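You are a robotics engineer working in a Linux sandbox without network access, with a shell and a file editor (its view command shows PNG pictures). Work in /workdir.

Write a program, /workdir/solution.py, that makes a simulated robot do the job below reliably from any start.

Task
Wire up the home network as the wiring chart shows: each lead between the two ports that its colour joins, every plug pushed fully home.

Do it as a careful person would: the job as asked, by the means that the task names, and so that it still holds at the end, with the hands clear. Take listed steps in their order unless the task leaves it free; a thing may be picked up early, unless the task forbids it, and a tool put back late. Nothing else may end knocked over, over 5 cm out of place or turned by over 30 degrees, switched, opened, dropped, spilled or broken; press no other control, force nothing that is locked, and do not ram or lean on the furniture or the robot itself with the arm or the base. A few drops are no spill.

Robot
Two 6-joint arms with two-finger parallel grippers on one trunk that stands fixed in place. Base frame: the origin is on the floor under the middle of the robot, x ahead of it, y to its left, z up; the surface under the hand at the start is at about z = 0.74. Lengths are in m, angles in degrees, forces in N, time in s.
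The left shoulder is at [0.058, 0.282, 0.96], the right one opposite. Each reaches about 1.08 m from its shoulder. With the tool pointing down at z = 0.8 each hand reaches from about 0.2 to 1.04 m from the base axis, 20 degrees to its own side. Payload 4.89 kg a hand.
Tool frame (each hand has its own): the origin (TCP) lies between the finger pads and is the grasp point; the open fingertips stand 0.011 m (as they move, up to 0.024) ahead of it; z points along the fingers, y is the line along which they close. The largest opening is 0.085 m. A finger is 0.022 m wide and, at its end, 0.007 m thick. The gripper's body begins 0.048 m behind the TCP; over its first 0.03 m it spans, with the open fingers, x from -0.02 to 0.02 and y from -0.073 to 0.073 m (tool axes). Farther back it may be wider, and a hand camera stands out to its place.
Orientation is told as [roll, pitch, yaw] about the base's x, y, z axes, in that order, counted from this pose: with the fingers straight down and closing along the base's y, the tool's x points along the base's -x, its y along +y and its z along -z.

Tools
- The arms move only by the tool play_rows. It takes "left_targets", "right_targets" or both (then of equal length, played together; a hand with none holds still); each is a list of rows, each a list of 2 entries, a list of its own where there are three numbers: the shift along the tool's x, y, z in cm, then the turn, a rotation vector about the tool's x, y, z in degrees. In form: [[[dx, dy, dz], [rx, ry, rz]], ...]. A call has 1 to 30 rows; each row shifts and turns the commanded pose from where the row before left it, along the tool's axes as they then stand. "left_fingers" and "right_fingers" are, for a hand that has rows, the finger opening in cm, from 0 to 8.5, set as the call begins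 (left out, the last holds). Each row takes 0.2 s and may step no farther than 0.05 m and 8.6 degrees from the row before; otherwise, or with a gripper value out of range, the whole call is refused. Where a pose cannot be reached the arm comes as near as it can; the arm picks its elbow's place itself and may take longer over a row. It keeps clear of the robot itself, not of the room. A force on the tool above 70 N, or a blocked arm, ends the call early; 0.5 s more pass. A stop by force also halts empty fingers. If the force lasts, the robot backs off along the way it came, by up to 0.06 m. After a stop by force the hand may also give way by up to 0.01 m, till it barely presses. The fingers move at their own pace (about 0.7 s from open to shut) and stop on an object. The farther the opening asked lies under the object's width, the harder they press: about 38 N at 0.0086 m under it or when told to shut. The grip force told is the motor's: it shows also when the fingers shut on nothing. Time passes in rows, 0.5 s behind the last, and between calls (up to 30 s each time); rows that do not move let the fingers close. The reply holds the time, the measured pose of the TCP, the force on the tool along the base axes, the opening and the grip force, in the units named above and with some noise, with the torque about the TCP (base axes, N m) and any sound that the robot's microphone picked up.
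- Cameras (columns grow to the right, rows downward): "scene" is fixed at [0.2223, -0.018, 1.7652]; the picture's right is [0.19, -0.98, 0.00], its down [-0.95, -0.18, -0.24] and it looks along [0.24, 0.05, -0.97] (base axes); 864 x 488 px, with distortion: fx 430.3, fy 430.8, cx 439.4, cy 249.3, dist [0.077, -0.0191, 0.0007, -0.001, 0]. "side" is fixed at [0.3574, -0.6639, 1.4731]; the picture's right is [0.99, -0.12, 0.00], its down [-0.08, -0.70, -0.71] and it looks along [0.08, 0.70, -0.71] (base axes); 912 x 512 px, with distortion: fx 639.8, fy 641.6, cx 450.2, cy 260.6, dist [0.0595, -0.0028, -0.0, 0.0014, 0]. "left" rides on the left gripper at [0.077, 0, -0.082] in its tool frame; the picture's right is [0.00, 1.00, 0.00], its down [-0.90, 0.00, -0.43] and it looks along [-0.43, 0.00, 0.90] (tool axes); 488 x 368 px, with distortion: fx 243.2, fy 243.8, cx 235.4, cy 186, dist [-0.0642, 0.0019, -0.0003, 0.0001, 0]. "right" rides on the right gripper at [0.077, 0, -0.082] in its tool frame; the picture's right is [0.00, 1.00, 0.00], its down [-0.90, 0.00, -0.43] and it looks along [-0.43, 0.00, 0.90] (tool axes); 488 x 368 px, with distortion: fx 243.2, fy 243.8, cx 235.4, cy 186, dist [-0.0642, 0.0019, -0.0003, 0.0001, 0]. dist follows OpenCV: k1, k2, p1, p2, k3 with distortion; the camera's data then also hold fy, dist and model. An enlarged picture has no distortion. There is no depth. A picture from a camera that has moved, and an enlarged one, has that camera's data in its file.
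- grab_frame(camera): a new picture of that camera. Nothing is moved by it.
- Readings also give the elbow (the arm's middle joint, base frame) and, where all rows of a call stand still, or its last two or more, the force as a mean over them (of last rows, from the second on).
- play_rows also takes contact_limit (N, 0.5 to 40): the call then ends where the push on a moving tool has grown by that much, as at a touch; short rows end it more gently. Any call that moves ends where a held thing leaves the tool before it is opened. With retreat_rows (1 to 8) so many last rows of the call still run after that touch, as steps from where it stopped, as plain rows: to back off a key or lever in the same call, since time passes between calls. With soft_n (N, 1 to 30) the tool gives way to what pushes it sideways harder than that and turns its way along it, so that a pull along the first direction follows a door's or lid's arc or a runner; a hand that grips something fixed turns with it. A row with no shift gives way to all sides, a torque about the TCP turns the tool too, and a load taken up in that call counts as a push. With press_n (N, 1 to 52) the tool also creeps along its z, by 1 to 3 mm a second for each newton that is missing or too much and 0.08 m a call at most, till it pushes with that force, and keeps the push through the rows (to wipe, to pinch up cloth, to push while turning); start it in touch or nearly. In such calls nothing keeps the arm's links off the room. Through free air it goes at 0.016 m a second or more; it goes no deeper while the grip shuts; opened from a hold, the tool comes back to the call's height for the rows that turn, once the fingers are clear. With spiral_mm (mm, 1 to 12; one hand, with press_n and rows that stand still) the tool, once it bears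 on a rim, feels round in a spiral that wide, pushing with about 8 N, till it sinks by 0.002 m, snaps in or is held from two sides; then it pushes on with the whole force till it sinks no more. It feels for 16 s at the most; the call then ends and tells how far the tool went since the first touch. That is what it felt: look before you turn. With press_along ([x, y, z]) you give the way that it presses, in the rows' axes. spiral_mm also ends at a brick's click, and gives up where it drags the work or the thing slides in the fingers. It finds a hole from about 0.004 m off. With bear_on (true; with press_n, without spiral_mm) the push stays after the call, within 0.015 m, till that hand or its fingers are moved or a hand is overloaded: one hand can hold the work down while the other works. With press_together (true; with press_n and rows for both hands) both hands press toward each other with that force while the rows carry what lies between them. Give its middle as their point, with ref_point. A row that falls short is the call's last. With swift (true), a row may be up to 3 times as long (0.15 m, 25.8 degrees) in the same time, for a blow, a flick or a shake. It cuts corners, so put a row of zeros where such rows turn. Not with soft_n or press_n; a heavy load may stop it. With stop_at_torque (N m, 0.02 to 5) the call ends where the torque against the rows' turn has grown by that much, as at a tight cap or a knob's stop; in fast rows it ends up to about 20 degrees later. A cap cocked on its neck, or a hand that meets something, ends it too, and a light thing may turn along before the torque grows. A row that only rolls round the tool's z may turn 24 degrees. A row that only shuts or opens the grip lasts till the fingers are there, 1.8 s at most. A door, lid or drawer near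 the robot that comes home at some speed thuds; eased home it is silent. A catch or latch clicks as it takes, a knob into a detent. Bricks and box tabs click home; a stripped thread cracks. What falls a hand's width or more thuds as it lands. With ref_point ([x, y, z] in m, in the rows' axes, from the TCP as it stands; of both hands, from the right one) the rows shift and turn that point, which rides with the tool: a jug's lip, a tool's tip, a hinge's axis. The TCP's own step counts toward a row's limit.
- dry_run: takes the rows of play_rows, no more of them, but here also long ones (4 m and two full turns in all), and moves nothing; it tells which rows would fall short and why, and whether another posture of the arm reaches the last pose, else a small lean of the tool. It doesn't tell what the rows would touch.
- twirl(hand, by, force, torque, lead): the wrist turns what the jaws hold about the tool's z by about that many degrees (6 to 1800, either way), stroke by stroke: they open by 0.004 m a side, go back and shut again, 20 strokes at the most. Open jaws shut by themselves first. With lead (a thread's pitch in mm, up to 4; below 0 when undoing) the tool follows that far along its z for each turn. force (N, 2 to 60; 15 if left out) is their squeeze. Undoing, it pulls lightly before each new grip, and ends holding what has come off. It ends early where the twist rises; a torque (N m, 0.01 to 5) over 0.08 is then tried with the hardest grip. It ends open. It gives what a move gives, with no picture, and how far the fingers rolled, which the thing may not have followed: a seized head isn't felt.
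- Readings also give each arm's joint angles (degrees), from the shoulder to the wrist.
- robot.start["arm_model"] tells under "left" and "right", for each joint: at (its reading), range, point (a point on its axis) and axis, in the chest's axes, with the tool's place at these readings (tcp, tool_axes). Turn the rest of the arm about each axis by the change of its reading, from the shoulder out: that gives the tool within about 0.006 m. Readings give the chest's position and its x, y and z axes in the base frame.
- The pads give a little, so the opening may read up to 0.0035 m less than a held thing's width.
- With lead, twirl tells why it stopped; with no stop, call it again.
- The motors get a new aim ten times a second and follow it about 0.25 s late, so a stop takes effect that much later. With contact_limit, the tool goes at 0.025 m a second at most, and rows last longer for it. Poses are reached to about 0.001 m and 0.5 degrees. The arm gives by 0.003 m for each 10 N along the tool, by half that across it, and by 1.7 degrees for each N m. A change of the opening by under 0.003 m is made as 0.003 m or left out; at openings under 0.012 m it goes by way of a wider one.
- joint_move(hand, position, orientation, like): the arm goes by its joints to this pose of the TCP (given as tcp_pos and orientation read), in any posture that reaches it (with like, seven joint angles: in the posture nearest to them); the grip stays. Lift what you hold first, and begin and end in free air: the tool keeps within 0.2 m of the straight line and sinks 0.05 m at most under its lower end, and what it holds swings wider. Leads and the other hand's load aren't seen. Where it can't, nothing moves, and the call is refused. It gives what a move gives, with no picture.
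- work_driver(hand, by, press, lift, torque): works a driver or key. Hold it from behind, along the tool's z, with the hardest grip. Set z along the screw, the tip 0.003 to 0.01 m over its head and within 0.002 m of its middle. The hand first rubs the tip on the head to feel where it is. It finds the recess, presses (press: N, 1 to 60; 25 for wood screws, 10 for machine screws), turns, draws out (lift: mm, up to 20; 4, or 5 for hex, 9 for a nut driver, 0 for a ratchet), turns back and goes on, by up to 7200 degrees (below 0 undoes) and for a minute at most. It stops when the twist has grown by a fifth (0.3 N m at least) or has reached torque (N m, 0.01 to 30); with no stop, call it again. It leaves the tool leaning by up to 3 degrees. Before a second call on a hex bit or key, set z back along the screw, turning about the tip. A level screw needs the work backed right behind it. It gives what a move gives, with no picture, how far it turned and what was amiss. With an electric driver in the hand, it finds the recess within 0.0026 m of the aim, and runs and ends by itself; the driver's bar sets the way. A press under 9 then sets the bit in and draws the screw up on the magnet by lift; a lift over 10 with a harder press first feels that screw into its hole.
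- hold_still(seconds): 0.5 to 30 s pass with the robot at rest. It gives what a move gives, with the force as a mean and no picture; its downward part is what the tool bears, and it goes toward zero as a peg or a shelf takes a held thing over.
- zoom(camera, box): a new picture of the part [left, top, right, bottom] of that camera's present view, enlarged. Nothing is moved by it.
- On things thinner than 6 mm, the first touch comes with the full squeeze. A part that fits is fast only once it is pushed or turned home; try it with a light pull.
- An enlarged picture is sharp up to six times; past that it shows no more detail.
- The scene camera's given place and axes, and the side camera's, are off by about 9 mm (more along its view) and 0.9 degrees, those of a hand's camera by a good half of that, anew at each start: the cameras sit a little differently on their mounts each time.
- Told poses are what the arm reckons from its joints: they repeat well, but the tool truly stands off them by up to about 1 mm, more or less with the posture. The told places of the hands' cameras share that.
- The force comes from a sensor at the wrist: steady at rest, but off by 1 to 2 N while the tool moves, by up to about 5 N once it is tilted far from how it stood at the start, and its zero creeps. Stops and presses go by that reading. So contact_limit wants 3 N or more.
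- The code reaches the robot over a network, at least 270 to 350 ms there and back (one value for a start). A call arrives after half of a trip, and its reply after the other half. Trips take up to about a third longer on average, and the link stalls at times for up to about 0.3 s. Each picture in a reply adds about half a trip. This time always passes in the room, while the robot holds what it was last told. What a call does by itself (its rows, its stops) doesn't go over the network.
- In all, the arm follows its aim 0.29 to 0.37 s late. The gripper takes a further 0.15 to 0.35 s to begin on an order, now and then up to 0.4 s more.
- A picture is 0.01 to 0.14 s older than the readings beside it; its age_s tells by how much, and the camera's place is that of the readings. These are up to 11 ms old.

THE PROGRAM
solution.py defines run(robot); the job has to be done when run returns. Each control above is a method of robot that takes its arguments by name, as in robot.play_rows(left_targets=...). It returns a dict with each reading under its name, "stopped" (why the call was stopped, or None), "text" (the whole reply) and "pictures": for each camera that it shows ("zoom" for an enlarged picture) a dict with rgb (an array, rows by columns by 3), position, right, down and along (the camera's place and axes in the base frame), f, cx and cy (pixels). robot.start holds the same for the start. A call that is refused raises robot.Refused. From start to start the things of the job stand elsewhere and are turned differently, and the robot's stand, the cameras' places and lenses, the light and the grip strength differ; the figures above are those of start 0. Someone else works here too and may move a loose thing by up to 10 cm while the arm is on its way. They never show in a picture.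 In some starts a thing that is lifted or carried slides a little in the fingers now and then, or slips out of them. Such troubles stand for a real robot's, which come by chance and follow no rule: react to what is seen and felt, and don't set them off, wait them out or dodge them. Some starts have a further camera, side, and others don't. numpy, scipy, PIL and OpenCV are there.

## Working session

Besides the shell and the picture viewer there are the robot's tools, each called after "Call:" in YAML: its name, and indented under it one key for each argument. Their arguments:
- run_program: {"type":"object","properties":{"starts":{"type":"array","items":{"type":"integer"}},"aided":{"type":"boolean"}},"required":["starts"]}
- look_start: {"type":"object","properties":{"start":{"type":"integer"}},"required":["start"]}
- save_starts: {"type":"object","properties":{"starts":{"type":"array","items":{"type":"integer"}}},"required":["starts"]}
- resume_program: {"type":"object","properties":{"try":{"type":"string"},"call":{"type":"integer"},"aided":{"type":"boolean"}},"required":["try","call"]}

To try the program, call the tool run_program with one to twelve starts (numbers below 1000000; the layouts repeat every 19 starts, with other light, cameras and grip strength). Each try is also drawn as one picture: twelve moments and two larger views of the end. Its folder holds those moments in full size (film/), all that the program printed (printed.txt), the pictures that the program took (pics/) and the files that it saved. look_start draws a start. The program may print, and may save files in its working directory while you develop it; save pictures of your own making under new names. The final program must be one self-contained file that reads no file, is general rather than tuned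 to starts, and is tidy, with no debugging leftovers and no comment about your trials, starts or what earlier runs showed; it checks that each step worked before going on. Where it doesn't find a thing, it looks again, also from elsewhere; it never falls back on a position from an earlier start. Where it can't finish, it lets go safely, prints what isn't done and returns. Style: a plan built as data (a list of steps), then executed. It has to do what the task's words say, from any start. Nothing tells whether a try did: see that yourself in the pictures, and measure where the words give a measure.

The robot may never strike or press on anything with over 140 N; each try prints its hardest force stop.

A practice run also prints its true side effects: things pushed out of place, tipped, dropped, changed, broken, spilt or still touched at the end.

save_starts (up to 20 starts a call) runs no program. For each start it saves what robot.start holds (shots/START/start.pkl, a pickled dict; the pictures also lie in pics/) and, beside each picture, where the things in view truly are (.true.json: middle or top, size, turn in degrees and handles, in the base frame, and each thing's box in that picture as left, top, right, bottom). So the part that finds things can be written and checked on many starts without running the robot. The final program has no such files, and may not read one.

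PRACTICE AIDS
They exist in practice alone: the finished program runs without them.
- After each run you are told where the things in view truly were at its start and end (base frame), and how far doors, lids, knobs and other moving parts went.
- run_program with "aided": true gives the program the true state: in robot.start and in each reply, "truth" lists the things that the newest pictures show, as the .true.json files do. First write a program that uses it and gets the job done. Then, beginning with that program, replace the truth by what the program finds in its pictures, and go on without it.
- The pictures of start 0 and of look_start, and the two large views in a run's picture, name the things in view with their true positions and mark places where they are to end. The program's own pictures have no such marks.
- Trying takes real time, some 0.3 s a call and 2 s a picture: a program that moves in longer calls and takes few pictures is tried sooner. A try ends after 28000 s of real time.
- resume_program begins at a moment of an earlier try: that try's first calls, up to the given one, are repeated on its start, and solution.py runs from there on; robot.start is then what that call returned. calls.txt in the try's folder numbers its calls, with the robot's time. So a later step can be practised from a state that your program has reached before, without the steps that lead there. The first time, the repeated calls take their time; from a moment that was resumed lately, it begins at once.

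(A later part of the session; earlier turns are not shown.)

```bash
cd /workdir; cat src/60_job.py; cat dev/hooks.py
```

```text
# ---------------------------------------------------------------- the job

CALIBRATION_VIEWS = ((30.0, 0.0, 0.27), (55.0, -30.0, 0.26), (55.0, 0.0, 0.24), (55.0, 30.0, 0.26))
TRIES = 8
MOVES = 10
ROOM = 0.072


class Job:
    """What is known of the workplace, and the steps that a plan can name."""

    def __init__(self, robot):
        self.hands = {side: Hand(robot, side) for side in ("left", "right")}
        self.hand = None
        self.seated, self.pushed_at = set(), set()
        self.view = self.table = None
        self.attempt, self.pushes = 0, 0
        self.ruled_out, self.moves, self.tugged_at = [], [], []

    def use(self, hand):
        """Let one hand work, with the other one out of its way."""
        if self.hand not in (None, hand):
            self.park(self.hand)
        self.hand = hand
        return hand

    def park(self, hand):
        if hand.rack is not None:
            rise(hand, height=CLEAR_HEIGHT)
            hand.travel(hand.rack.world([-0.17, hand.sign * 0.2, 0.36]), [0.0, 0.0, 0.0])
        hand.travel(np.array([0.38, hand.sign * 0.64, 1.22]), [0.0, 0.0, hand.sign * 20.0])

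    def find_devices(self):
        for ahead, height in ((0.48, 1.25), (0.42, 1.3), (0.55, 1.25)):
            shots = []
            for hand in self.hands.values():
                hand.go(np.array([ahead, hand.sign * 0.2, height]), [0.0, 5.0, 0.0], settle=2)
                shots.append(hand.look(np.array([ahead + 0.14, hand.sign * 0.1, 0.8]), 1.3))
            rack = find_rack(shots)
            if rack is not None:
                for hand in self.hands.values():
                    self.park(hand)
                    hand.rack = rack
                return
        raise Setback("the devices were not found")

    def calibrate_camera(self, side):
        hand = self.use(self.hands[side])
        rack, shots, places = hand.rack, [], [0.19, -0.03]
        hand.travel(rack.world([-0.15, hand.sign * 0.2, 0.3]), [0.0, 0.0, rack.yaw])
        for tilt, yaw, distance in CALIBRATION_VIEWS:
            for place in places:
                target = rack.world([0.0, hand.sign * place, PORT_HEIGHT])
                hand.go(*view_pose(target, distance, tilt, rack.yaw + hand.sign * yaw), settle=2)
                shots.append(hand.look(target, 1.7).remounted(-hand.mount))
            places.reverse()
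        hand.go(rack.world([-0.17, hand.sign * 0.1, 0.3]), [0.0, 0.0, rack.yaw], settle=1)
        mount, rack, agreeing = calibrate(shots, rack)
        if agreeing < 20:
            raise Setback("too few ports were seen")
        hand.mount, hand.rack = mount, rack
        table = rack.world([-0.17, 0.0, 0.0])
        hand.white = np.median(hand.look(table, 1.5).rgb.reshape(-1, 3), axis=0)
        hand.white /= hand.white.mean()

    def survey(self):
        """Look over the table before the devices, from another place at each new attempt."""
        hand, rack, aside = self.hand, self.hand.rack, (0.0, 0.12, -0.06)[self.attempt % 3]
        rise(hand, height=CLEAR_HEIGHT)
        if not hand.travel(rack.world([-0.19, hand.sign * (0.04 + aside), 0.47]), [0.0, 2.0, rack.yaw], fingers=0.03, settle=2):
            raise Setback("the hand did not get over the table")
        shots = [hand.look(rack.world([x, y, 0.0]), 2.5) for x in (-0.09, -0.28) for y in (0.2, -0.2)]
        self.view = top_view(shots, hand.white, rack.world([-0.18, 0.0, 0.007]), rack.yaw, (0.44, 0.92))
        x, y, _ = np.moveaxis(rack.local(self.view.grid), -1, 0)
        beside = np.abs(y) > RACK_HALF_LENGTH
        table = table_top(self.view.rgb, self.view.seen, ~beside & (x > -0.03), hand.white, CELL)
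        self.table = np.where(beside, table, np.logical_or.accumulate(table[::-1])[::-1] & (x < -0.003))
        eye = rack.local(shots[0].origin)
        scale = (eye[2] - PORT_HEIGHT) / (eye[2] - 0.007)
        for colour, like in self.view.like.items():
            for name in self.seated.intersection(CHART[colour]):
                like[(eye[0] + scale * (x - eye[0]) > -0.04) & (np.abs(eye[1] + scale * (y - eye[1]) - PORTS[name][0]) < 0.013)] = 0.0

    def loose_plugs(self, colour):
        """The plugs of a lead that the last survey shows on the table; doubtful ones only if there are no others."""
        plugs = match_plugs(colour, self.view.like[colour], self.view.grid, self.hand.rack.yaw, self.table)
        plugs = [plug for plug in plugs if not self.is_ruled_out(plug)] or plugs
        return [plug for plug in plugs if plug is plugs[0] or plug.score > max(0.55, plugs[0].score - 0.4)][:len(self.open_ports(colour))]

    def is_ruled_out(self, plug):
        return any(np.linalg.norm(plug.middle - spot) < 0.015 for spot in self.ruled_out)

    def open_ports(self, colour):
        return [name for name in CHART[colour] if name not in self.seated]

    def clearance(self, plug):
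        return -self.hand.rack.local(plug.middle)[0]

    def reach(self, hand, plug=None, name=None):
        """The least slack that a hand has at a plug and at a port."""
        poses = []
        if plug is not None:
            poses.append(grasp_pose(hand, plug)[:2])
        if name is not None:
            poses.append((hand.rack.port(name) + GRIP_HEIGHT * UP, [0.0, 0.0, hand.rack.yaw]))
        return min(hand.slack(spot, angles) for pos, angles in poses for spot in (pos, over(hand, pos)))

    def choose_plug(self, colour, name):
        """The loose plug for a port: one of its kind, with room to grip it, and near."""
        self.survey()
        plugs, rack = self.loose_plugs(colour), self.hand.rack
        if not plugs:
            raise Setback("no loose plug was seen")
        return min(plugs, key=lambda plug: (plug.kind != PORTS[name][1], not has_room(rack, self.seated, *grasp_pose(self.hand, plug)),
                                            np.linalg.norm(plug.pos - rack.port(name)) + 2.0 * self.clearance(plug)))

    def hand_for(self, plug=None, name=None):
        """Take the hand that best reaches a plug and a port, or else the plug; the working one if it does well."""
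        def merit(hand):
            both = self.reach(hand, plug, name)
            return both > 0.04 and hand is self.hand, max(both, 0.01), self.reach(hand, plug) if plug else both
        return self.use(max(self.hands.values(), key=merit))

    def clear_places(self, plug, path, name, near):
        """Places before the devices at which a hand could fetch a plug for a port: bare ones near a point first.

        The plug and a path of its cable don't count as in the way.
        """
        view, rack = self.view, self.hand.rack
        bare = (view.cables < 0.6).astype(np.uint8)
        for points, wide in ((plug.world([[0.008, 0.0, 0.0], [-BODY_LENGTH, 0.0, 0.0]]), 0.022), (path, 0.008)):
            cv2.polylines(bare, [view.pixels(points)[:, ::-1].astype(np.int32)], False, 1, round(wide / CELL))
        room = CELL * cv2.distanceTransform(bare & self.table, cv2.DIST_L2, 3)[::10, ::10].ravel()
        spots = view.grid[::10, ::10].reshape(-1, 3)
        order = np.argsort(np.linalg.norm(spots - near, axis=1) - 12.0 * np.minimum(room, 0.032))
        for spot in spots[order][room[order] > 0.0]:
            place = replace(plug, pos=spot, angles=np.array([0.0, 0.0, rack.yaw]))
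            if self.is_open(spot) and max(self.reach(hand, place, name) for hand in self.hands.values()) > 0.02:
                yield spot

    def is_open(self, point):
        """Whether a point is over the table before the devices, and far enough from them for the gripper."""
        x, y, _ = self.hand.rack.local(point)
        return x < -0.115 and abs(y) < 0.29 and self.view.sample(self.table, point[None])[0]

    def drag(self, plug, _name):
        drag_out(self.hand, plug, max(ROOM, self.clearance(plug) + 0.015))

    def tug(self, plug, name):
        """Draw a plug by its cable to a clear place."""
        hand, rack = self.hand, self.hand.rack
        path = follow_cable(self.view, plug)
        anchors = [rack.port(port) for port in self.seated.intersection(CHART[plug.colour])]
        holds = [hold for hold in cable_holds(hand, self.view, plug, path, self.seated)
                 if all(np.linalg.norm(hold.pos - spot) > 0.015 for spot in self.tugged_at)]
        for hold in holds[:6]:
            near = hold.pos + max(0.0, 0.09 - hold.length) * heading(hold.away)
            for spot in self.clear_places(plug, path[:round(hold.length / CABLE_STEP) + 12], name, near):
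                way = bearing(spot - plug.middle)
                turn = wrapped(way - hold.away)
                pos, angles = over(hand, spot + hold.length * heading(way), FINGER_REACH + 0.018), hold.angles + [0.0, 0.0, turn]
                if (np.linalg.norm(spot - plug.middle) > 0.06 and abs(turn) < 70.0 and hand.slack(pos, angles) > 0.015 and self.is_open(pos)
                        and all(np.linalg.norm(pos - anchor) < LEAD_LENGTH - hold.length - 0.08 for anchor in anchors)):
                    self.tugged_at.append(hold.pos)
                    tug(hand, plug.colour, hold, pos, angles)
                    return
        raise Setback("there is no way to draw the plug by its cable")

    def fetch(self, plug, name):
        """Pick up a plug and push it into its port; or else lay it down for a new grip."""
        hand = self.hand
        grip = pick(hand, plug, self.seated)
        name = min(self.open_ports(plug.colour), key=lambda port: (PORTS[port][1] != grip.plug.kind, port != name))
        square = PORTS[name][1] == grip.plug.kind and abs(hand.width - BODIES[grip.plug.kind][1]) < 0.0009
        if square and self.reach(hand, name=name) > 0.005:
            self.pushed_at.add(name)
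            self.pushes += 1
            if insert(hand, grip, name):
                self.seated.add(name)
                return
        roll, yaw = (55.0 * (-1.0) ** len(self.moves), hand.rack.yaw) if grip.plug.on_side else (0.0, plug.angles[2])
        for spot in self.clear_places(plug, follow_cable(self.view, plug)[:10], name, plug.middle):
            place = replace(plug, pos=spot + 0.01 * heading(yaw), angles=np.array([0.0, 0.0, yaw]))
            if self.reach(hand, place) > 0.015:
                put_down(hand, grip, place, roll)
                return
        raise Setback("there is no place to lay the plug")

    def moves_for(self, plug):
        """What can be done with a plug, the most promising first."""
        rack = self.hand.rack
        pos, angles, opening = grasp_pose(self.hand, plug)
        if plug.strands is None:
            return [self.tug]
        if not has_room(rack, self.seated, pos, angles, opening):
            return [self.drag, self.tug] if has_room(rack, self.seated, *drag_pose(rack, plug), 0.0) else [self.tug]
        return [self.tug, self.fetch] if crowded(plug, opening) or plug.angles[1] > 25.0 else [self.fetch, self.tug]

    def advance(self, colour, name):
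        """Bring a loose plug into its port, or to where it is easier to grip; no move is made three times running."""
        plug = self.choose_plug(colour, name)
        hand = self.hand_for(plug, name)
        if self.reach(hand, plug) > 0.005 and not self.is_ruled_out(plug):
            self.ruled_out.append(plug.middle)
            plug = examine(hand, plug)
        self.ruled_out = []
        move = min(self.moves_for(plug), key=lambda move: self.moves[-2:] == [move, move])
        self.moves.append(move)
        move(plug, name)

    def secure(self, colour, name):
        """Look whether a port has its plug, and push that again if it stands out."""
        hand = self.hand_for(name=name)
        for _ in range(3):
            plug = plug_in_port(hand, colour, name)
            if plug is None:
                self.seated.discard(name)
                self.pushed_at.discard(name)
                return False
            if name in self.seated and hand.rack.local(plug.pos)[0] > -0.0009:
                return True
            self.seated.add(name)
            self.pushes += 1
            press_again(hand, plug, name)
        raise Setback("the plug does not go home")

    def connect(self, colour, name):
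        """See to it that a port has its plug fully home."""
        while not (name in self.pushed_at and self.secure(colour, name)):
            if len(self.moves) >= MOVES:
                raise Setback("the plug is not in yet")
            self.advance(colour, name)

    def let_go(self):
        """Set down what the working hand holds, away from the devices, and lift the hand clear."""
        hand = self.hand
        if hand is not None and hand.rack is not None:
            if THINNEST_CABLE < hand.width < 0.024 and hand.squeeze > 5.0:
                hand.shift(-max(0.0, 0.13 + hand.rack.local(hand.aim)[0]) * heading(hand.rack.yaw), step=0.005, contact_limit=6.0)
                lower(hand, off_table(hand, over(hand, hand.aim, 0.0), hand.aim_angles, 0.03, 0.003), hand.aim_angles)
            rise(hand, hand.width + 0.012 if hand.squeeze > 5.0 else None)

    def stand_clear(self):
        if self.hand is not None:
            self.park(self.hand)

    def hindrance(self, colour, start, plug):
        """How much a lead, brought from start and seated, is likely to be in the way of a plug."""
        rack = self.hand.rack
        ports = np.array([rack.port(name) for name in CHART[colour]])
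        middle, out = ports.mean(axis=0), -heading(rack.yaw)
        sag = math.sqrt(LEAD_LENGTH ** 2 - np.sum((ports[0] - ports[1]) ** 2)) / 2
        corners = np.r_[ports, ports + 0.08 * out, [middle + (sag + 0.02) * out, middle + sag * heading(bearing(start - middle))]]
        inside = cv2.pointPolygonTest(cv2.convexHull(np.float32(corners[:, :2])), tuple(plug.middle[:2]), True)
        covered, cramped = ramp(inside, -0.04, 0.02), ramp(-self.clearance(plug), -0.11, -0.05)
        return covered + cramped * (0.5 + 2.5 * covered) - 0.1 * self.clearance(plug)

    def wiring_plan(self):
        """The steps of the wiring: the leads in the order in which they least cover each other's plugs."""
        rack = self.hand.rack
        plugs = {colour: self.loose_plugs(colour) for colour in CHART}
        starts = {colour: plugs[colour][0].pos if plugs[colour] else rack.origin for colour in CHART}
        costs = {(first, later): sum(self.hindrance(first, starts[first], plug) for plug in plugs[later]) for first, later in permutations(CHART, 2)}
        order = min(permutations(CHART), key=lambda order: sum(costs[pair] for pair in combinations(order, 2)))
        return [("connect", colour, name) for colour in order for name in sorted(
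            CHART[colour], key=lambda name: (PORTS[name][1] == "barrel", np.linalg.norm(rack.port(name) - starts[colour])))]

    def execute(self, plan):
        """Carry out each step, trying again after a setback; give the steps that were not done."""
        undone = []
        for step, *arguments in plan:
            self.ruled_out, self.moves, self.tugged_at = [], [], []
            for self.attempt in range(TRIES):
                try:
                    getattr(self, step)(*arguments)
                    break
                except Setback as setback:
                    print(f"{step} {', '.join(arguments)}: {setback}")
                    with suppress(Setback):
                        self.let_go()
            else:
                undone.append((step, *arguments))
        return undone


SETUP_PLAN = [("find_devices",), ("calibrate_camera", "right"), ("calibrate_camera", "left"), ("survey",)]
CHECK_PLAN = sorted((("connect", colour, name) for colour in CHART for name in CHART[colour]), key=lambda step: -PORTS[step[2]][0])


def run(robot):
    job = Job(robot)
    undone = CHECK_PLAN
    if not any(job.execute([step]) for step in SETUP_PLAN):
        job.execute(job.wiring_plan())
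        for _ in range(3):
            pushes = job.pushes
            undone = job.execute(CHECK_PLAN)
            if job.pushes == pushes:
                break
    job.execute([("stand_clear",)])
    for _, colour, name in undone:
        print(f"Not done: the {colour} lead is not home in {name}.")
    if not undone:
        print("All five leads are wired as the chart shows.")

# ================= dev hooks
import pickle as _pk, time as _time, os as _os, builtins as _b, traceback as _tb
np.set_printoptions(precision=4,suppress=True,linewidth=200)
_OUT=None; _S=dict(n=0,t=0.0,truth=[],depth=0,calls=0,t0=_time.time())
def say(*a):
    global _OUT
    if _OUT is None: _OUT=open('out.txt','w'); _os.makedirs('shots',exist_ok=True)
    _b.print(f"[{_S['t']:5.0f} c{_S['calls']} p{_S['n']}]"+' '*_S['depth'],*a,file=_OUT,flush=True)
def print(*a): say('PRINT',*a); _b.print(*a)
class _Spy:
    def __init__(s,r): s._r=r; s.start=r.start
    def __getattr__(s,k):
        f=getattr(s._r,k)
        if k=='Refused': return f
        def g(**kw):
            if _S['t']>LIMIT: raise SystemError('dev time limit')
            rep=f(**kw); _S['calls']+=1
            if rep.get('t') is not None: _S['t']=rep['t']
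            if k=='zoom': _S['truth']=[d for d in rep.get('truth',[]) if 'plug' in d['name']]
            h=rep.get('heard'); _S['text']=' | '.join(l for l in rep.get('text','').split('\n') if ': ' not in l[:24])[:500]
            if h and str(h)!='snap': say('  heard',h)
            if rep.get('stopped') and 'as much as was asked' not in rep['stopped']: say('  STOP',rep['stopped'][:150])
            if 'out of reach' in rep.get('text',''): say('  REACH',[l for l in rep['text'].split('\n') if 'out of reach' in l][0][:200])
            return rep
        return g
def _fmt(v):
    if isinstance(v,Plug): return f"<{v.colour} {v.kind} {(v.middle*1000).round(1)} {v.angles.round(1)} s{v.score:.2f}>"
    if isinstance(v,Grip): return f"<grip {(v.offset*1000).round(2)} p{v.pitch:.1f} roll{v.plug.angles[0]:.0f}>"
    if isinstance(v,Hand): return v.side
    if isinstance(v,Hold): return f'<hold {(v.pos[:2]*1000).round()} away {v.away:.0f} len {v.length:.3f}>'
    if isinstance(v,np.ndarray): return str(v.round(3))
    if isinstance(v,(Job,Shot,set,Rack)): return ''
    if isinstance(v,(list,tuple)): return '('+' '.join(_fmt(x) for x in v)+')'
    if isinstance(v,float): return f"{v:.4f}"
    return str(v)
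def _true(p):
    c=[d for d in _S['truth'] if d['name'].startswith(p.colour)]
    if not c: return 'no truth'
    ahead={'lan':0.0115,'barrel':0.0133,'usb':0.0135}[p.kind]
    m=p.world([-ahead,0,0]); d=min(c,key=lambda d:np.linalg.norm(np.array(d['centre'])-m))
    return f"err {((m-np.array(d['centre']))*1000).round(1)} yaw {wrapped(p.angles[2]-d['yaw']-90):.1f} tilt {d['tilt']}"
def _wrap(owner,name,extra=None):
    f=owner[name] if isinstance(owner,dict) else getattr(owner,name)
    def g(*a,**k):
        _S['depth']+=1
        try: r=f(*a,**k)
        except Setback as e:
            _S['depth']-=1; say(name,*[_fmt(x) for x in a],'SETBACK',e); raise
        _S['depth']-=1
        say(name,*[_fmt(x) for x in a if not isinstance(x,(Plug,Grip))],'->',_fmt(r),extra(a,r) if extra else '')
        return r
    if isinstance(owner,dict): owner[name]=g
    else: setattr(owner,name,g)
_look=Hand.look
def _look2(self,target,zoom):
    s=_look(self,target,zoom); _S['n']+=1
    if _OUT is None: say('start')
    _pk.dump(dict(shot={**vars(s),'rgb':s.rgb.astype('u1')},truth=_S['truth'],pos=self.pos,angles=self.angles,width=self.width,white=self.white,side=self.side,
                  rack=vars(self.rack) if self.rack else None,target=target,by=_tb.extract_stack(limit=2)[0].name),open(f"shots/{_S['n']:03d}.pkl",'wb'))
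    return s
Hand.look=_look2
_fit=fit_plug
def fit_plug(plug,shots,*a,**k):
    r=_fit(plug,shots,*a,**k)
    _pk.dump((_S['n'],vars(plug),vars(r)),open('fits.pkl','ab'))
    _S['fit']=(plug,r)
    return r
_play=Hand.play
def _play2(self,rows,fingers=None,**o):
    r=_play(self,rows,fingers,**o)
    if _S.get('trace'): say('    .',(self.pos*1000).round(1),self.angles.round(1),self.force.round(1),self.width)
    elif self.stopped: say('    stop at',(self.pos*1000).round(1),self.force.round(1),'w',self.width)
    return r
Hand.play=_play2
_push=push_home
def push_home(hand,grip,port):
    rec=[((port-grip.plug_in(hand).pos)*1000,hand.force.copy())]; old=Hand.play
    def p(self,*a,**k):
        r=old(self,*a,**k); d=(port-grip.plug_in(self).pos)*1000; rec.append((d,self.force.copy())); return r
    Hand.play=p
    try: return _push(hand,grip,port)
    finally:
        Hand.play=old
        say('  push dy,dz',rec[0][0][1:].round(1),rec[-1][0][1:].round(1),'gap:force',' '.join(f"{d[0]:.1f}:{-f[0]:.0f}" for d,f in rec))
_crowded=crowded
def crowded(plug,opening):
    r=_crowded(plug,opening)
    if r: say('  crowded')
    return r
_grip=Hand.grip
def _grip2(self,o):
    w=_grip(self,o)
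    if _tb.extract_stack(limit=2)[0].name=='tug': say('  cable width',w,'z',round((self.pos[2]-self.rack.origin[2])*1000,1))
    return w
Hand.grip=_grip2
_G=globals()
_wrap(_G,'examine',lambda a,r:_true(r))
_wrap(_G,'pick',lambda a,r:f"w {a[0].width} z {(a[0].pos[2]-a[0].rack.origin[2])*1000:.1f} s{_S['fit'][1].score:.2f} "+_true(_S['fit'][1]))
_wrap(_G,'measure_grip',lambda a,r:f"s{_S['fit'][1].score:.2f} moved {((_S['fit'][1].pos-_S['fit'][0].pos)*1000).round(1)} {(_S['fit'][1].angles-_S['fit'][0].angles).round(1)} "+_true(_S['fit'][1]))
_wrap(_G,'feel_for_port',lambda a,r:f"{(a[0].pos*1000).round(1)} {a[0].force} "+_S['text'])
for _n in ('tug','drag_out','put_down','insert','press_again'): _wrap(_G,_n)
_wrap(_G,'plug_in_port',lambda a,r:'' if r is None else f'gap {-1000*a[0].rack.local(r.pos)[0]:.1f}')
_loc=locate_port
def locate_port(shot,rack,name,middle,*a,**k):
    r=_loc(shot,rack,name,middle,*a,**k)
    if _tb.extract_stack(limit=2)[0].name=='insert': say('  port',None if r is None else ((r-middle)*1000).round(1))
    if _tb.extract_stack(limit=2)[0].name=='insert' and name in MISAIM and name not in _S:
        _S[name]=1; r=(middle if r is None else r)+0.001*np.array(MISAIM[name])
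    return r
MISAIM={}; LIMIT=2300
_wrap(Job,'calibrate_camera',lambda a,r:f"{a[0].hand.rack.origin} {a[0].hand.rack.yaw:.2f} {a[0].hand.white}")
for _n in ('loose_plugs','wiring_plan'): _wrap(Job,_n)
_run=run
def run(robot):
    try: _run(_Spy(robot))
    except SystemError: print('dev time limit')
    except BaseException:
        say(_tb.format_exc()); raise
    finally: say('END real',round(_time.time()-_S['t0']))
```

```bash
cd /workdir; ls; ls runs 2>/dev/null | tail -30; cat dev/brief.py dev/log.sh dev/surv.py dev/show.py dev/lib.py dev/fake.py; nproc
```

```text
__pycache__
dev
pics
runs
shots
solution.py
src
src_011
src_012
start0
view
006_start0
007_start0
008_start2
008_start9
009_start2
010_start0
010_start11
010_start9
011_start0
011_start11
011_start15
012_start1
012_start3
012_start4
012_start5
012_start6
012_start7
013_start5
014_start10
014_start11
014_start12
014_start13
014_start14
014_start15
014_start16
014_start17
014_start3
014_start5
014_start6
014_start8
# one line per notable event
import sys,re,glob
for a in sys.argv[1:]:
  for d in sorted(glob.glob('/workdir/runs/'+a+'*')):
    print('==',d.split('/')[-1]); n=0; mx=0; sc=[]
    for l in open(d+'/out.txt'):
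        l=re.sub(r' +',' ',l.rstrip()).replace('[ ','[')
        show=any(k in l for k in ('PRINT','STOP','REACH',' tug ','crowded','cable width','wiring_plan','Traceback','Error','press_again','put_down','END','heard','-> None','-> False','drag_out')) and 'calibrate' not in l and 'SETBACK' not in l
        if 'port None' in l: show=True
        m=re.search(r'gap:force (.*)',l)
        if m: mx=max(mx,max(int(v.split(':')[1]) for v in m[1].split())); n+=1
        m=re.search(r'err \[(.*?)\]',l)
        if m and max(abs(float(v)) for v in m[1].split())>2.9: show=True
        m=re.search(r'> s(\d\.\d\d) moved',l)
        if m: sc.append(m[1][2:])
        m=re.search(r' s(\d\.\d\d)>',l)
        if m and float(m[1])<0.55 and 'loose' not in l: show=True
        m=re.search(r'gap (-?\d+\.\d)$',l)
        if m and float(m[1])>0.6: show=True
        if 'wiring_plan' in l: l=' '.join(re.findall(r'connect (\w+)',l)[::2])
        if show: print(l[:170])
    print('pushes',n,'max',mx,'inhand',' '.join(sc))
#!/bin/bash
# compact view of a run's log
for d in "$@"; do echo "== $d"; grep -v -E 'loose_plugs|   port \[|calibrate_camera| start$' /workdir/runs/$d/out.txt | sed -E 's/  +/ /g; s/\[ /[/g; s/ c[0-9]+ p/ p/' | cut -c1-${W:-150}; done
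# usage: surv.py run [first [count [stride]]] : all surveys of a run
exec(open('/workdir/dev/lib.py').read())
run=sys.argv[1]; first=int(sys.argv[2]) if len(sys.argv)>2 else 0; count=int(sys.argv[3]) if len(sys.argv)>3 else 16; stride=int(sys.argv[4]) if len(sys.argv)>4 else 1
ns=[];k=0
for f in sorted(glob.glob(rundir(run)+'/shots/*.pkl')):
    n=int(f[-7:-4]); d=pickle.load(open(f,'rb'))
    k=k+1 if d['by'] in('<listcomp>','survey') and d['rack'] else 0
    if k and k%4==0 and n>=first: ns.append(n)
print(ns)
mont([survey_im(run,n) for n in ns[::stride][:count]],4,'/workdir/view/show.png',False,0.8)
# usage: show.py run:n[,n..] ...   s<n> = survey ending at n ; overlays best fit
exec(open('/workdir/dev/lib.py').read())
ims=[]; cols=4; sc=0.8
for a in sys.argv[1:]:
    if a[0]=='c': cols=int(a[1:]); continue
    if a[0]=='x': sc=float(a[1:]); continue
    run,ns=a.split(':'); F=fits(run)
    for n in ns.split(','):
        if n[0]=='s': ims.append(survey_im(run,int(n[1:]))); continue
        raw=n[0]=='r'; n=int(n.lstrip('r')); d=load(run,n); im=d['shot'].rgb
        f=[b for k,a_,b in F if k==n]
        if f and not raw: im=draw(d['shot'],max(f,key=lambda p:p.score))
        ims.append(label(im,f"{run}:{n} {d['by']}"))
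mont(ims,cols,'/workdir/view/show.png',False,sc)
import glob,pickle,json,time,sys,os
sys.path.insert(0,"/workdir")
for _f in sorted(glob.glob('/workdir/src/*.py')): exec(compile(open(_f).read(),_f,'exec'))
from dev.mont import mont
np.set_printoptions(precision=4,suppress=True,linewidth=170)
def unpack(d): return Shot(**{**d,'rgb':d['rgb'].astype('f4')})
def oldshot(p,mount):
    ax=Rotation.from_matrix(np.array([p['right'],p['down'],p['along']]).T).as_matrix()
    return Shot(p['rgb'].astype('f4'),np.array(p['position']),ax,p['f'],np.array([p['cx'],p['cy']])).remounted(mount)
def draw(shot,plug,col=(0,255,0),im=None):
    im=shot.rgb.astype('u1').copy() if im is None else im
    for u,v in shot.project(plug.world(outline(plug,shot)[0])): cv2.circle(im,(int(round(u*8)),int(round(v*8))),6,col,-1,cv2.LINE_AA,3)
    t=solids(plug.kind)[2]
    cv2.polylines(im,[(cv2.convexHull(shot.project(plug.world(t)).astype('f4'))*8).astype(int)],True,(255,0,255),1,cv2.LINE_AA,3)
    return im
def load(run,n):
    d=pickle.load(open(rundir(run)+f'/shots/{n:03d}.pkl','rb')); d['shot']=unpack(d['shot']); d['rack']=Rack(**d['rack']) if d['rack'] else None; return d
def fits(run):
    out=[]; f=open(rundir(run)+'/fits.pkl','rb')
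    while True:
        try: n,a,b=pickle.load(f); out.append((n,Plug(**a),Plug(**b)))
        except EOFError: return out
def label(im,t,flip=True):
    im=np.ascontiguousarray(im[::-1,::-1] if flip else im).astype('u1'); cv2.putText(im,str(t),(4,18),0,0.6,(0,255,255),2); return im
def survey_im(run,n,cell=0.0015):
    ds=[load(run,k) for k in range(n-3,n+1)]; r=ds[0]['rack']
    g=r.world(plane_grid(np.array([0.06,0.42,0.007]),np.array([-cell,0,0]),np.array([0,-cell,0]),(int(0.44/cell),int(0.84/cell))))
    return label(mosaic([d['shot'] for d in ds],g)[0],f'{run}:{n}',False)
def rundir(run):
    return glob.glob(f"/workdir/runs/{run.replace('/','_start')}"+('' if '/' in run else '*'))[0]
def cases(runs,by):
    """(run,n,first guess,last fit) of every logged picture taken by that function"""
    for run in runs:
        F=fits(run); ns=sorted({n for n,_,_ in F})
        for n in ns:
            d=load(run,n)
            if d['by']==by:
                f=[(a,b) for k,a,b in F if k==n]
                yield run,n,d,f
def terr(p,truth):
    c=[d for d in truth if d['name'].startswith(p.colour)]
    if not c: return np.full(5,np.nan)
    ahead={'lan':0.0115,'barrel':0.0133,'usb':0.0135}[p.kind]
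    m=p.world([-ahead,0,0]); d=min(c,key=lambda d:np.linalg.norm(np.array(d['centre'])-m))
    e=(m-np.array(d['centre']))@turned([0,0,p.angles[2]])*1000
    return np.r_[e,p.angles[1]-(90-d['tilt']),wrapped(p.angles[2]-d['yaw']-90)]
exec(open('/workdir/dev/lib.py').read())
import types
_st=pickle.load(open('/workdir/shots/0/start.pkl','rb'))
def job_at(run,n,seated=(),side=None):
    """A Job as it stood after the survey ending at picture n"""
    ds=[load(run,k) for k in range(n-3,n+1)]; it=iter(ds)
    j=Job(types.SimpleNamespace(start=_st)); j.seated=set(seated)
    for h in j.hands.values():
        h.rack=ds[0]['rack']; h.white=ds[0]['white']; h.aim=np.array([0,0,2.]); h.travel=lambda *a,**k:1; h.look=lambda *a:next(it)['shot']
    j.hand=j.hands[side or ds[0]['side']]; j.park=lambda h:None
    j.survey(); return j
def px(j,p): return tuple(int(round(v)) for v in j.view.pixels(np.asarray(p))[::-1])
2
```

```bash
cd /workdir; python dev/brief.py 014_start15; python dev/brief.py 014_start3;
```

```text
== 014_start15
black blue yellow white red
[106 c60 p30] crowded
[125 c67 p31] cable width 0.0032 z 24.6
[140 c71 p31] tug left black <hold [612. 192.] away -96 len 0.078> [0.471 0.124 0.782] [0. 0. -135.958] -> None
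[162 c81 p37] crowded
[177 c88 p38] cable width 0.0032 z 24.4
[193 c92 p38] tug left black <hold [449. 76.] away -128 len 0.148> [0.48 -0.087 0.782] [0. 0. 79.389] -> None
[213 c102 p44] PRINT connect black, modem POWER: no loose plug where one seemed to lie
[237 c112 p50] PRINT connect black, modem POWER: no loose plug where one seemed to lie
[262 c122 p56] crowded
[271 c125 p56] PRINT connect black, modem POWER: the fingers came down on something
[295 c136 p62] PRINT connect black, modem POWER: no loose plug where one seemed to lie
[320 c146 p68] PRINT connect black, modem POWER: no loose plug where one seemed to lie
[344 c156 p74] crowded
[363 c163 p75] cable width 0.0032 z 24.7
[376 c167 p75] tug left black <hold [492. 12.] away -98 len 0.048> [0.452 -0.077 0.782] [0. 0. -109.243] -> None
[479 c211 p90] crowded
[500 c219 p91] cable width 0.0032 z 23.9
[512 c223 p91] tug left black <hold [441. 37.] away -11 len 0.048> [0.525 0.043 0.782] [0. 0. -5.848] -> None
[702 c306 p115] drag_out left 0.0720 -> None
[806 c349 p130] crowded
[824 c356 p131] cable width 0.0032 z 27.3
[840 c360 p131] tug left yellow <hold [640. 135.] away -43 len 0.073> [0.531 0.02 0.782] [0. 0. -110.869] -> None
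[878 c377 p138] heard thud
[878 c377 p138] STOP stopped in row 5 (left hand): the held thing left the tool; the commanded pose is now the measured one
[878 c377 p138] PRINT connect yellow, router LAN 1: the plug slipped out
[889 c385 p141] plug_in_port left yellow router LAN 1 -> None
[912 c396 p147] crowded
[931 c403 p148] cable width 0.0032 z 23.8
[944 c407 p148] tug left yellow <hold [541. 106.] away -150 len 0.088> [0.46 0.066 0.782] [0. 0. 28.847] -> None
[962 c417 p154] crowded
[981 c424 p155] cable width 0.0024 z 23.9
[994 c428 p155] tug left yellow <hold [532. 94.] away -111 len 0.078> [0.474 -0.013 0.782] [0. 0. -114.97] -> None
[1014 c438 p161] crowded
[1575 c666 p219] PRINT All five leads are wired as the chart shows.
[1575 c666 p219] END real 1807
pushes 10 max 38 inhand 
== 014_start3
red yellow black blue white
[354 c165 p57] drag_out left 0.0720 -> None
[596 c274 p90] crowded
[612 c281 p91] cable width 0.0032 z 28.2
[627 c285 p91] tug left blue <hold [402. 109.] away 108 len 0.198> [0.271 0.188 0.781] [0. 0. -57.756] -> None
[646 c295 p97] crowded
[662 c302 p98] cable width 0.0032 z 24.7
[678 c306 p98] tug left blue <hold [319. 121.] away 147 len 0.143> [0.209 0.012 0.781] [0. 0. 15.645] -> None
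[720 c323 p105] PRINT connect blue, router WAN: the lead is caught
[745 c335 p108] plug_in_port left blue router WAN -> None
[765 c345 p114] crowded
[779 c351 p115] cable width 0.0024 z 24.6
[795 c355 p115] tug left blue <hold [339. 138.] away 166 len 0.113> [0.273 -0.023 0.781] [0. 0. 33.988] -> None
[887 c399 p130] crowded
[906 c406 p131] cable width 0.0028 z 24.0
[918 c410 p131] tug left blue <hold [346. -35.] away -122 len 0.048> [0.317 -0.114 0.781] [0. 0. -113.63] -> None
[1030 c454 p145] REACH right hand out of reach, approached as far as the arm can: row 1 (row 1: the arm would meet the other arm; short by 0.018 m and 0.0 degrees)
[1033 c456 p146] REACH right hand out of reach, approached as far as the arm can: row 1 (row 1: the arm would meet the other arm; short by 0.022 m and 3.0 degrees)
[1034 c457 p146] REACH right hand out of reach, approached as far as the arm can: row 2 (row 2: the arm would meet the other arm; short by 0.005 m and 0.0 degrees)
[1036 c458 p146] PRINT connect white, battery USB: the fingers came down on something
[1037 c459 p146] REACH right hand out of reach, approached as far as the arm can: row 1 (row 1: the arm would meet the other arm; short by 0.015 m and 0.0 degrees)
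[1062 c469 p151] REACH right hand out of reach, approached as far as the arm can: row 2 (row 2: the arm would meet the other arm; short by 0.032 m and 0.0 degrees)
[1065 c471 p152] REACH right hand out of reach, approached as far as the arm can: row 1 (row 1: the arm would meet the other arm; short by 0.035 m and 6.0 degrees)
[1067 c472 p152] REACH right hand out of reach, approached as far as the arm can: row 4 (row 4: the arm would meet the other arm; short by 0.005 m and 0.0 degrees)
[1068 c473 p152] PRINT connect white, battery USB: the fingers came down on something
[1070 c475 p152] REACH right hand out of reach, approached as far as the arm can: row 1 (row 1: the arm would meet the other arm; short by 0.011 m and 0.0 degrees)
[1071 c476 p152] REACH right hand out of reach, approached as far as the arm can: row 1 (row 1: the arm would meet the other arm; short by 0.008 m and 0.0 degrees)
[1072 c477 p152] REACH right hand out of reach, approached as far as the arm can: row 1 (row 1: the arm would meet the other arm; short by 0.014 m and 0.0 degrees)
[1073 c478 p152] REACH right hand out of reach, approached as far as the arm can: row 1 (row 1: the arm would meet the other arm; short by 0.008 m and 0.0 degrees)
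[1074 c479 p152] REACH right hand out of reach, approached as far as the arm can: row 1 (row 1: the arm would meet the other arm; short by 0.014 m and 0.0 degrees)
[1076 c480 p152] REACH right hand out of reach, approached as far as the arm can: row 1 (row 1: the arm would meet the other arm; short by 0.008 m and 0.0 degrees)
[1077 c481 p152] REACH right hand out of reach, approached as far as the arm can: row 1 (row 1: the arm would meet the other arm; short by 0.014 m and 0.0 degrees)
[1078 c482 p152] REACH right hand out of reach, approached as far as the arm can: row 1 (row 1: the arm would meet the other arm; short by 0.008 m and 0.0 degrees)
[1079 c483 p152] REACH right hand out of reach, approached as far as the arm can: row 1 (row 1: the arm would meet the other arm; short by 0.014 m and 0.0 degrees)
[1080 c484 p152] REACH right hand out of reach, approached as far as the arm can: row 1 (row 1: the arm would meet the other arm; short by 0.008 m and 0.0 degrees)
[1081 c485 p152] REACH right hand out of reach, approached as far as the arm can: row 1 (row 1: the arm would meet the other arm; short by 0.014 m and 0.0 degrees)
[1084 c486 p152] PRINT connect white, battery USB: a finger is caught in a lead
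[1108 c496 p157] REACH right hand out of reach, approached as far as the arm can: row 1 (row 1: the arm would meet the other arm; short by 0.004 m and 0.0 degrees)
[1122 c503 p159] cable width 0.0032 z 24.2
[1134 c507 p159] tug right white <hold [300. 263.] away -56 len 0.048> [0.358 0.193 0.782] [0. 0. 128.698] -> None
[1362 c602 p187] PRINT All five leads are wired as the chart shows.
[1362 c602 p187] END real 1808
pushes 10 max 39 inhand 
```

```bash
cd /workdir; W=170 dev/log.sh 014_start15 | sed -n 1,48p; W=170 dev/log.sh 014_start15 | grep -n -B8 -A6 'slipped out' | head -50
```

```text
== 014_start15
[89 p24] wiring_plan -> ((connect black modem POWER) (connect black battery 12 V) (connect blue router WAN) (connect blue modem LAN) (connect yellow router LAN 1) (connec
[106 p30] examine left -> <black barrel [622. 269.5 746.4] [-0. 0. 84.] s0.78> err [0.9 -1.6 0.4] yaw 0.0 tilt 90
[106 p30] crowded
[125 p31] cable width 0.0032 z 24.6
[140 p31] tug left black <hold [612. 192.] away -96 len 0.078> [0.471 0.124 0.782] [0. 0. -135.958] -> None 
[162 p37] examine left -> <black barrel [533.6 197.4 746.5] [1.7 0. 55. ] s0.69> err [0.5 -1.6 0.5] yaw -0.0 tilt 90
[162 p37] crowded
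[174 p38] stop at [448. 77.4 764.7] [-0.6 -0.4 0.2] w 0.0132
[177 p38] cable width 0.0032 z 24.4
[193 p38] tug left black <hold [449. 76.] away -128 len 0.148> [0.48 -0.087 0.782] [0. 0. 79.389] -> None 
[213 p44] examine left <black barrel [486.3 -166.8 747.5] [0. 0. -70.] s0.55> SETBACK no loose plug where one seemed to lie
[213 p44] PRINT connect black, modem POWER: no loose plug where one seemed to lie
[237 p50] examine left <black barrel [474.4 -74.8 747.5] [0. 0. 90.] s0.55> SETBACK no loose plug where one seemed to lie
[237 p50] PRINT connect black, modem POWER: no loose plug where one seemed to lie
[262 p56] examine left -> <black barrel [513. 72.8 746.4] [0.3 0. 88.8] s0.75> err [1. -1.2 0.4] yaw 0.8 tilt 90
[262 p56] crowded
[269 p56] stop at [513.1 70.9 775.9] [0.1 0.1 1. ] w 0.0224
[271 p56] pick left <black barrel [513. 72.8 746.4] [0.3 0. 88.8] s0.75> SETBACK the fingers came down on something
[271 p56] PRINT connect black, modem POWER: the fingers came down on something
[295 p62] examine left <black barrel [487.3 -167.8 747.5] [0. 0. -70.] s0.55> SETBACK no loose plug where one seemed to lie
[295 p62] PRINT connect black, modem POWER: no loose plug where one seemed to lie
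[320 p68] examine left <black barrel [511.4 -89.8 747.5] [0. 0. -90.] s0.55> SETBACK no loose plug where one seemed to lie
[320 p68] PRINT connect black, modem POWER: no loose plug where one seemed to lie
[344 p74] examine left -> <black barrel [499.3 59.6 746.5] [1.8 -0. 81.9] s0.65> err [0.3 -1.4 0.5] yaw -0.1 tilt 90
[344 p74] crowded
[363 p75] cable width 0.0032 z 24.7
[376 p75] tug left black <hold [492. 12.] away -98 len 0.048> [0.452 -0.077 0.782] [0. 0. -109.243] -> None 
[397 p81] examine left -> <black barrel [511.3 38.5 746.4] [-0.8 0. 91.7] s0.66> err [0.3 -1.6 0.4] yaw 0.7 tilt 90
[406 p81] stop at [510.3 38.5 767.2] [-0.9 0.6 1.6] w 0.0224
[411 p82] pick left -> <grip [13.47 -0. -21.47] p0.5 roll0> w 0.0119 z 27.1 s0.92 err [0.8 -1.4 0.3] yaw 0.4 tilt 90
[434 p83] measure_grip left -> (<grip [13.65 -1.35 -21.33] p0.4 roll0> ) s0.43 moved [0.2 -1.3 0.1] [0.1 -0.1 0. ] err [-0.1 -1.8 0.5] yaw 0.1 tilt 91
[449 p83] push dy,dz [1. 0.3] [-0.4 0.7] gap:force 10.7:1 7.9:4 5.6:12 4.3:18 -0.1:17 -0.4:28 -0.3:2
[454 p83] insert left modem POWER -> True 
[456 p84] plug_in_port left black modem POWER -> <black barrel [694.6 325.2 786.4] [0. 0.1 -0.4] s0.87> gap -0.2
[479 p90] examine left -> <black barrel [396.6 56.5 746.5] [0.8 0. 152.9] s0.69> err [0.7 -0.5 0.5] yaw -0.1 tilt 90
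[479 p90] crowded
[496 p91] stop at [440.2 37.3 764.4] [-0.2 -0.9 -0.3] w 0.0127
[500 p91] cable width 0.0032 z 23.9
[512 p91] tug left black <hold [441. 37.] away -11 len 0.048> [0.525 0.043 0.782] [0. 0. -5.848] -> None 
[535 p97] examine left -> <black barrel [471.1 51.2 746.5] [2.1 0. 180.3] s0.66> err [0.1 -0.8 0.5] yaw 0.3 tilt 90
[547 p98] pick left -> <grip [15.25 -0. -18.19] p0.8 roll0> w 0.0119 z 23.8 s0.69 err [-0.1 -0.3 0.3] yaw 0.4 tilt 90
[568 p99] measure_grip left -> (<grip [15.39 -1.3 -18.03] p0.6 roll0> ) s0.45 moved [0.1 -1.3 0.2] [0.1 -0.2 0. ] err [-0.8 -1.4 0.6] yaw 0.0 tilt 91
[583 p99] push dy,dz [0.3 -1. ] [-0.3 0. ] gap:force 11.5:0 8.3:3 5.6:8 2.6:10 0.3:16 0.3:27 0.3:2
[588 p99] insert left battery 12 V -> True 
[590 p100] plug_in_port left black battery 12 V -> <black barrel [696.8 198.3 786.4] [0. -0. 0.6] s0.80> gap -2.5
[610 p106] examine left -> <blue lan [616.5 -118.1 746.9] [1.3 0. -90.3] s0.93> err [-0.5 -0.9 0.9] yaw -0.3 tilt 90
[622 p107] pick left -> <grip [15.04 -0. -19.2 ] p0.3 roll0> w 0.0149 z 25.4 s1.00 err [-0.9 -1. 0.8] yaw -0.4 tilt 90
65-[824 p131] cable width 0.0032 z 27.3
66-[833 p131] stop at [552.9 34.2 781.4] [1.5 -0.4 0. ] w 0.0032
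67-[840 p131] tug left yellow <hold [640. 135.] away -43 len 0.073> [0.531 0.02 0.782] [0. 0. -110.869] -> None 
68-[860 p137] examine left -> <yellow lan [633.1 140.5 747. ] [-4.9 -0. 29.7] s0.90> err [1.6 -1.6 -1. ] yaw 178.7 tilt 96
69-[874 p138] pick left -> <grip [14.41 0. -19.4 ] p-0.6 roll0> w 0.0151 z 27.9 s0.70 err [2.5 -1.1 -0.9] yaw 178.1 tilt 97
70-[878 p138] heard thud
71-[878 p138] STOP stopped in row 5 (left hand): the held thing left the tool; the commanded pose is now the measured one
72-[878 p138] stop at [613.1 129.7 848.3] [-0.1 0.4 -1.1] w 0.0
73:[878 p138] insert left <grip [14.41 0. -19.4 ] p-0.6 roll0> router LAN 1 SETBACK the plug slipped out
74:[878 p138] PRINT connect yellow, router LAN 1: the plug slipped out
75-[889 p141] plug_in_port left yellow router LAN 1 -> None 
76-[912 p147] examine left -> <yellow lan [615.9 151.4 750.6] [-0.1 -9.7 40.5] s0.80> err [0.2 -0.5 0.9] yaw 179.5 tilt 102
77-[912 p147] crowded
78-[931 p148] cable width 0.0032 z 23.8
79-[944 p148] tug left yellow <hold [541. 106.] away -150 len 0.088> [0.46 0.066 0.782] [0. 0. 28.847] -> None 
80-[962 p154] examine left -> <yellow lan [558.5 167.7 747. ] [1.9 -0. 67.7] s1.00> err [1.1 -0.7 -0. ] yaw 179.7 tilt 86
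```

```bash
cd /workdir; python dev/show.py 014/15:s42,r43,44,s48,r49,50,s54,56,r61,62,r67,68 c4 x0.8
```

```text
(no output)
```

View /workdir/view/show.png

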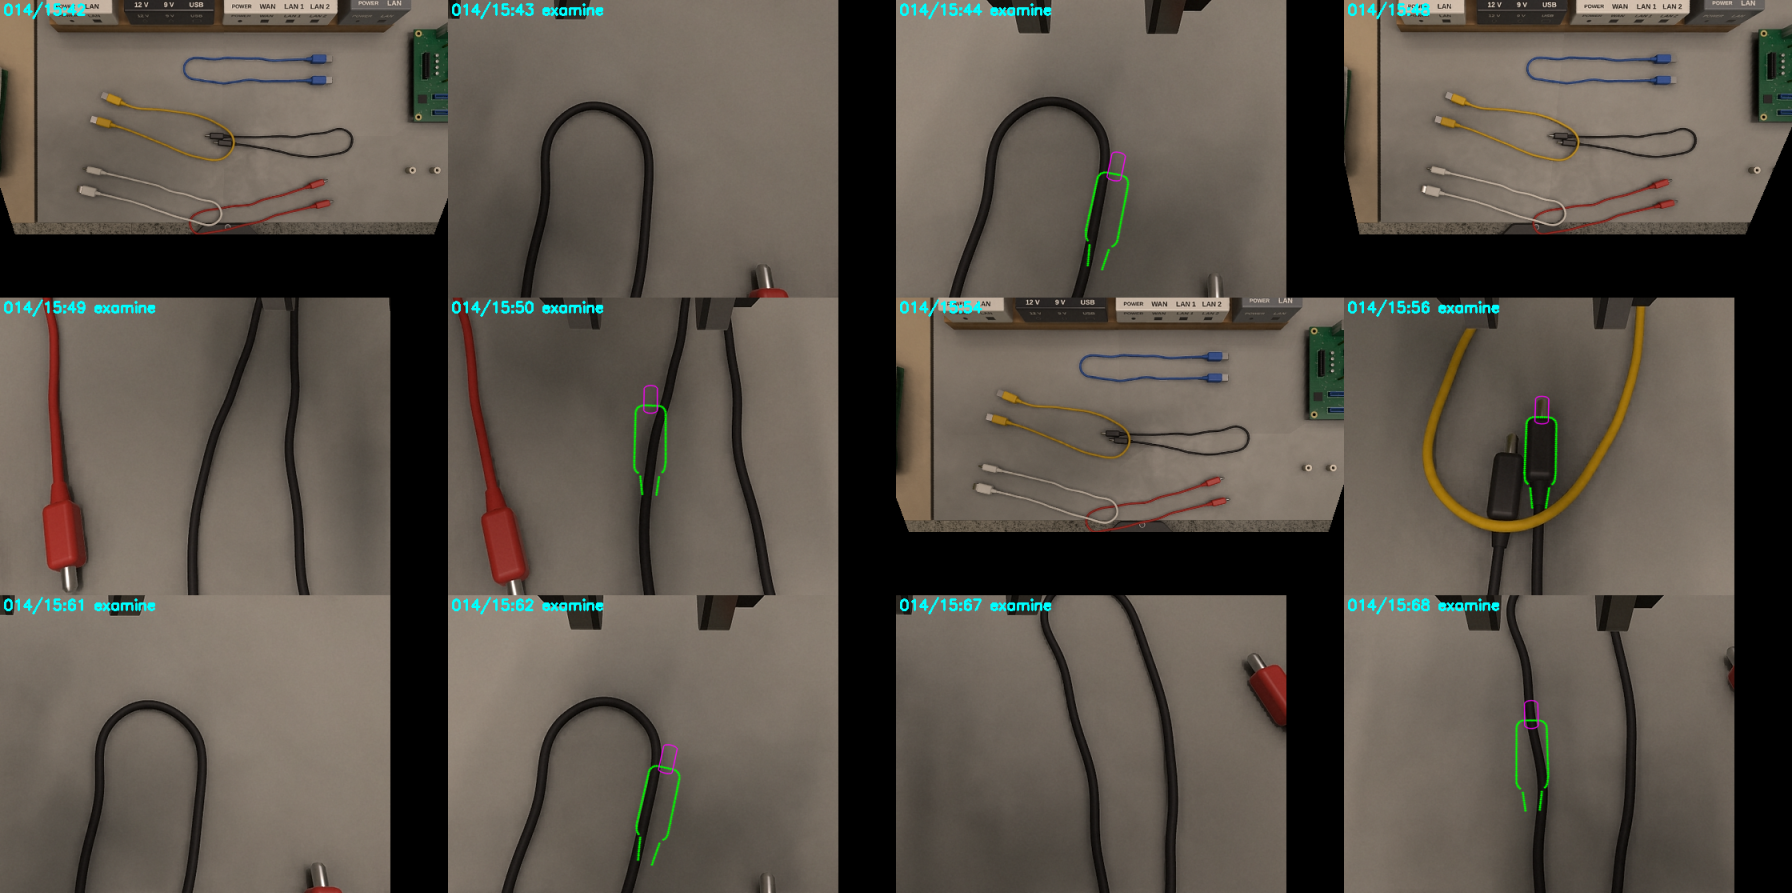

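```bash
cd /workdir; python dev/show.py 014/3:s24 014/5:s24 014/6:s24 014/8:s24 014/10:s24 014/11:s24 014/12:s24 014/13:s24 014/14:s24 014/15:s24 014/16:s24 014/17:s24 c4 x0.85; cat dev/t_order.py
```

```text
exec(open('/workdir/dev/fake.py').read())
for run in sys.argv[1:]:
    j=job_at(run,24); pl=j.wiring_plan()
    plugs={c:j.loose_plugs(c) for c in CHART}; o=[s[1] for s in pl[::2]]
    print(run,o,[(a[:3],b[:3],round(float(v),1)) for a,b in combinations(o,2) if (v:=sum(j.hindrance(a,plugs[a][0].pos,p) for p in plugs[b]))>0.15])
```

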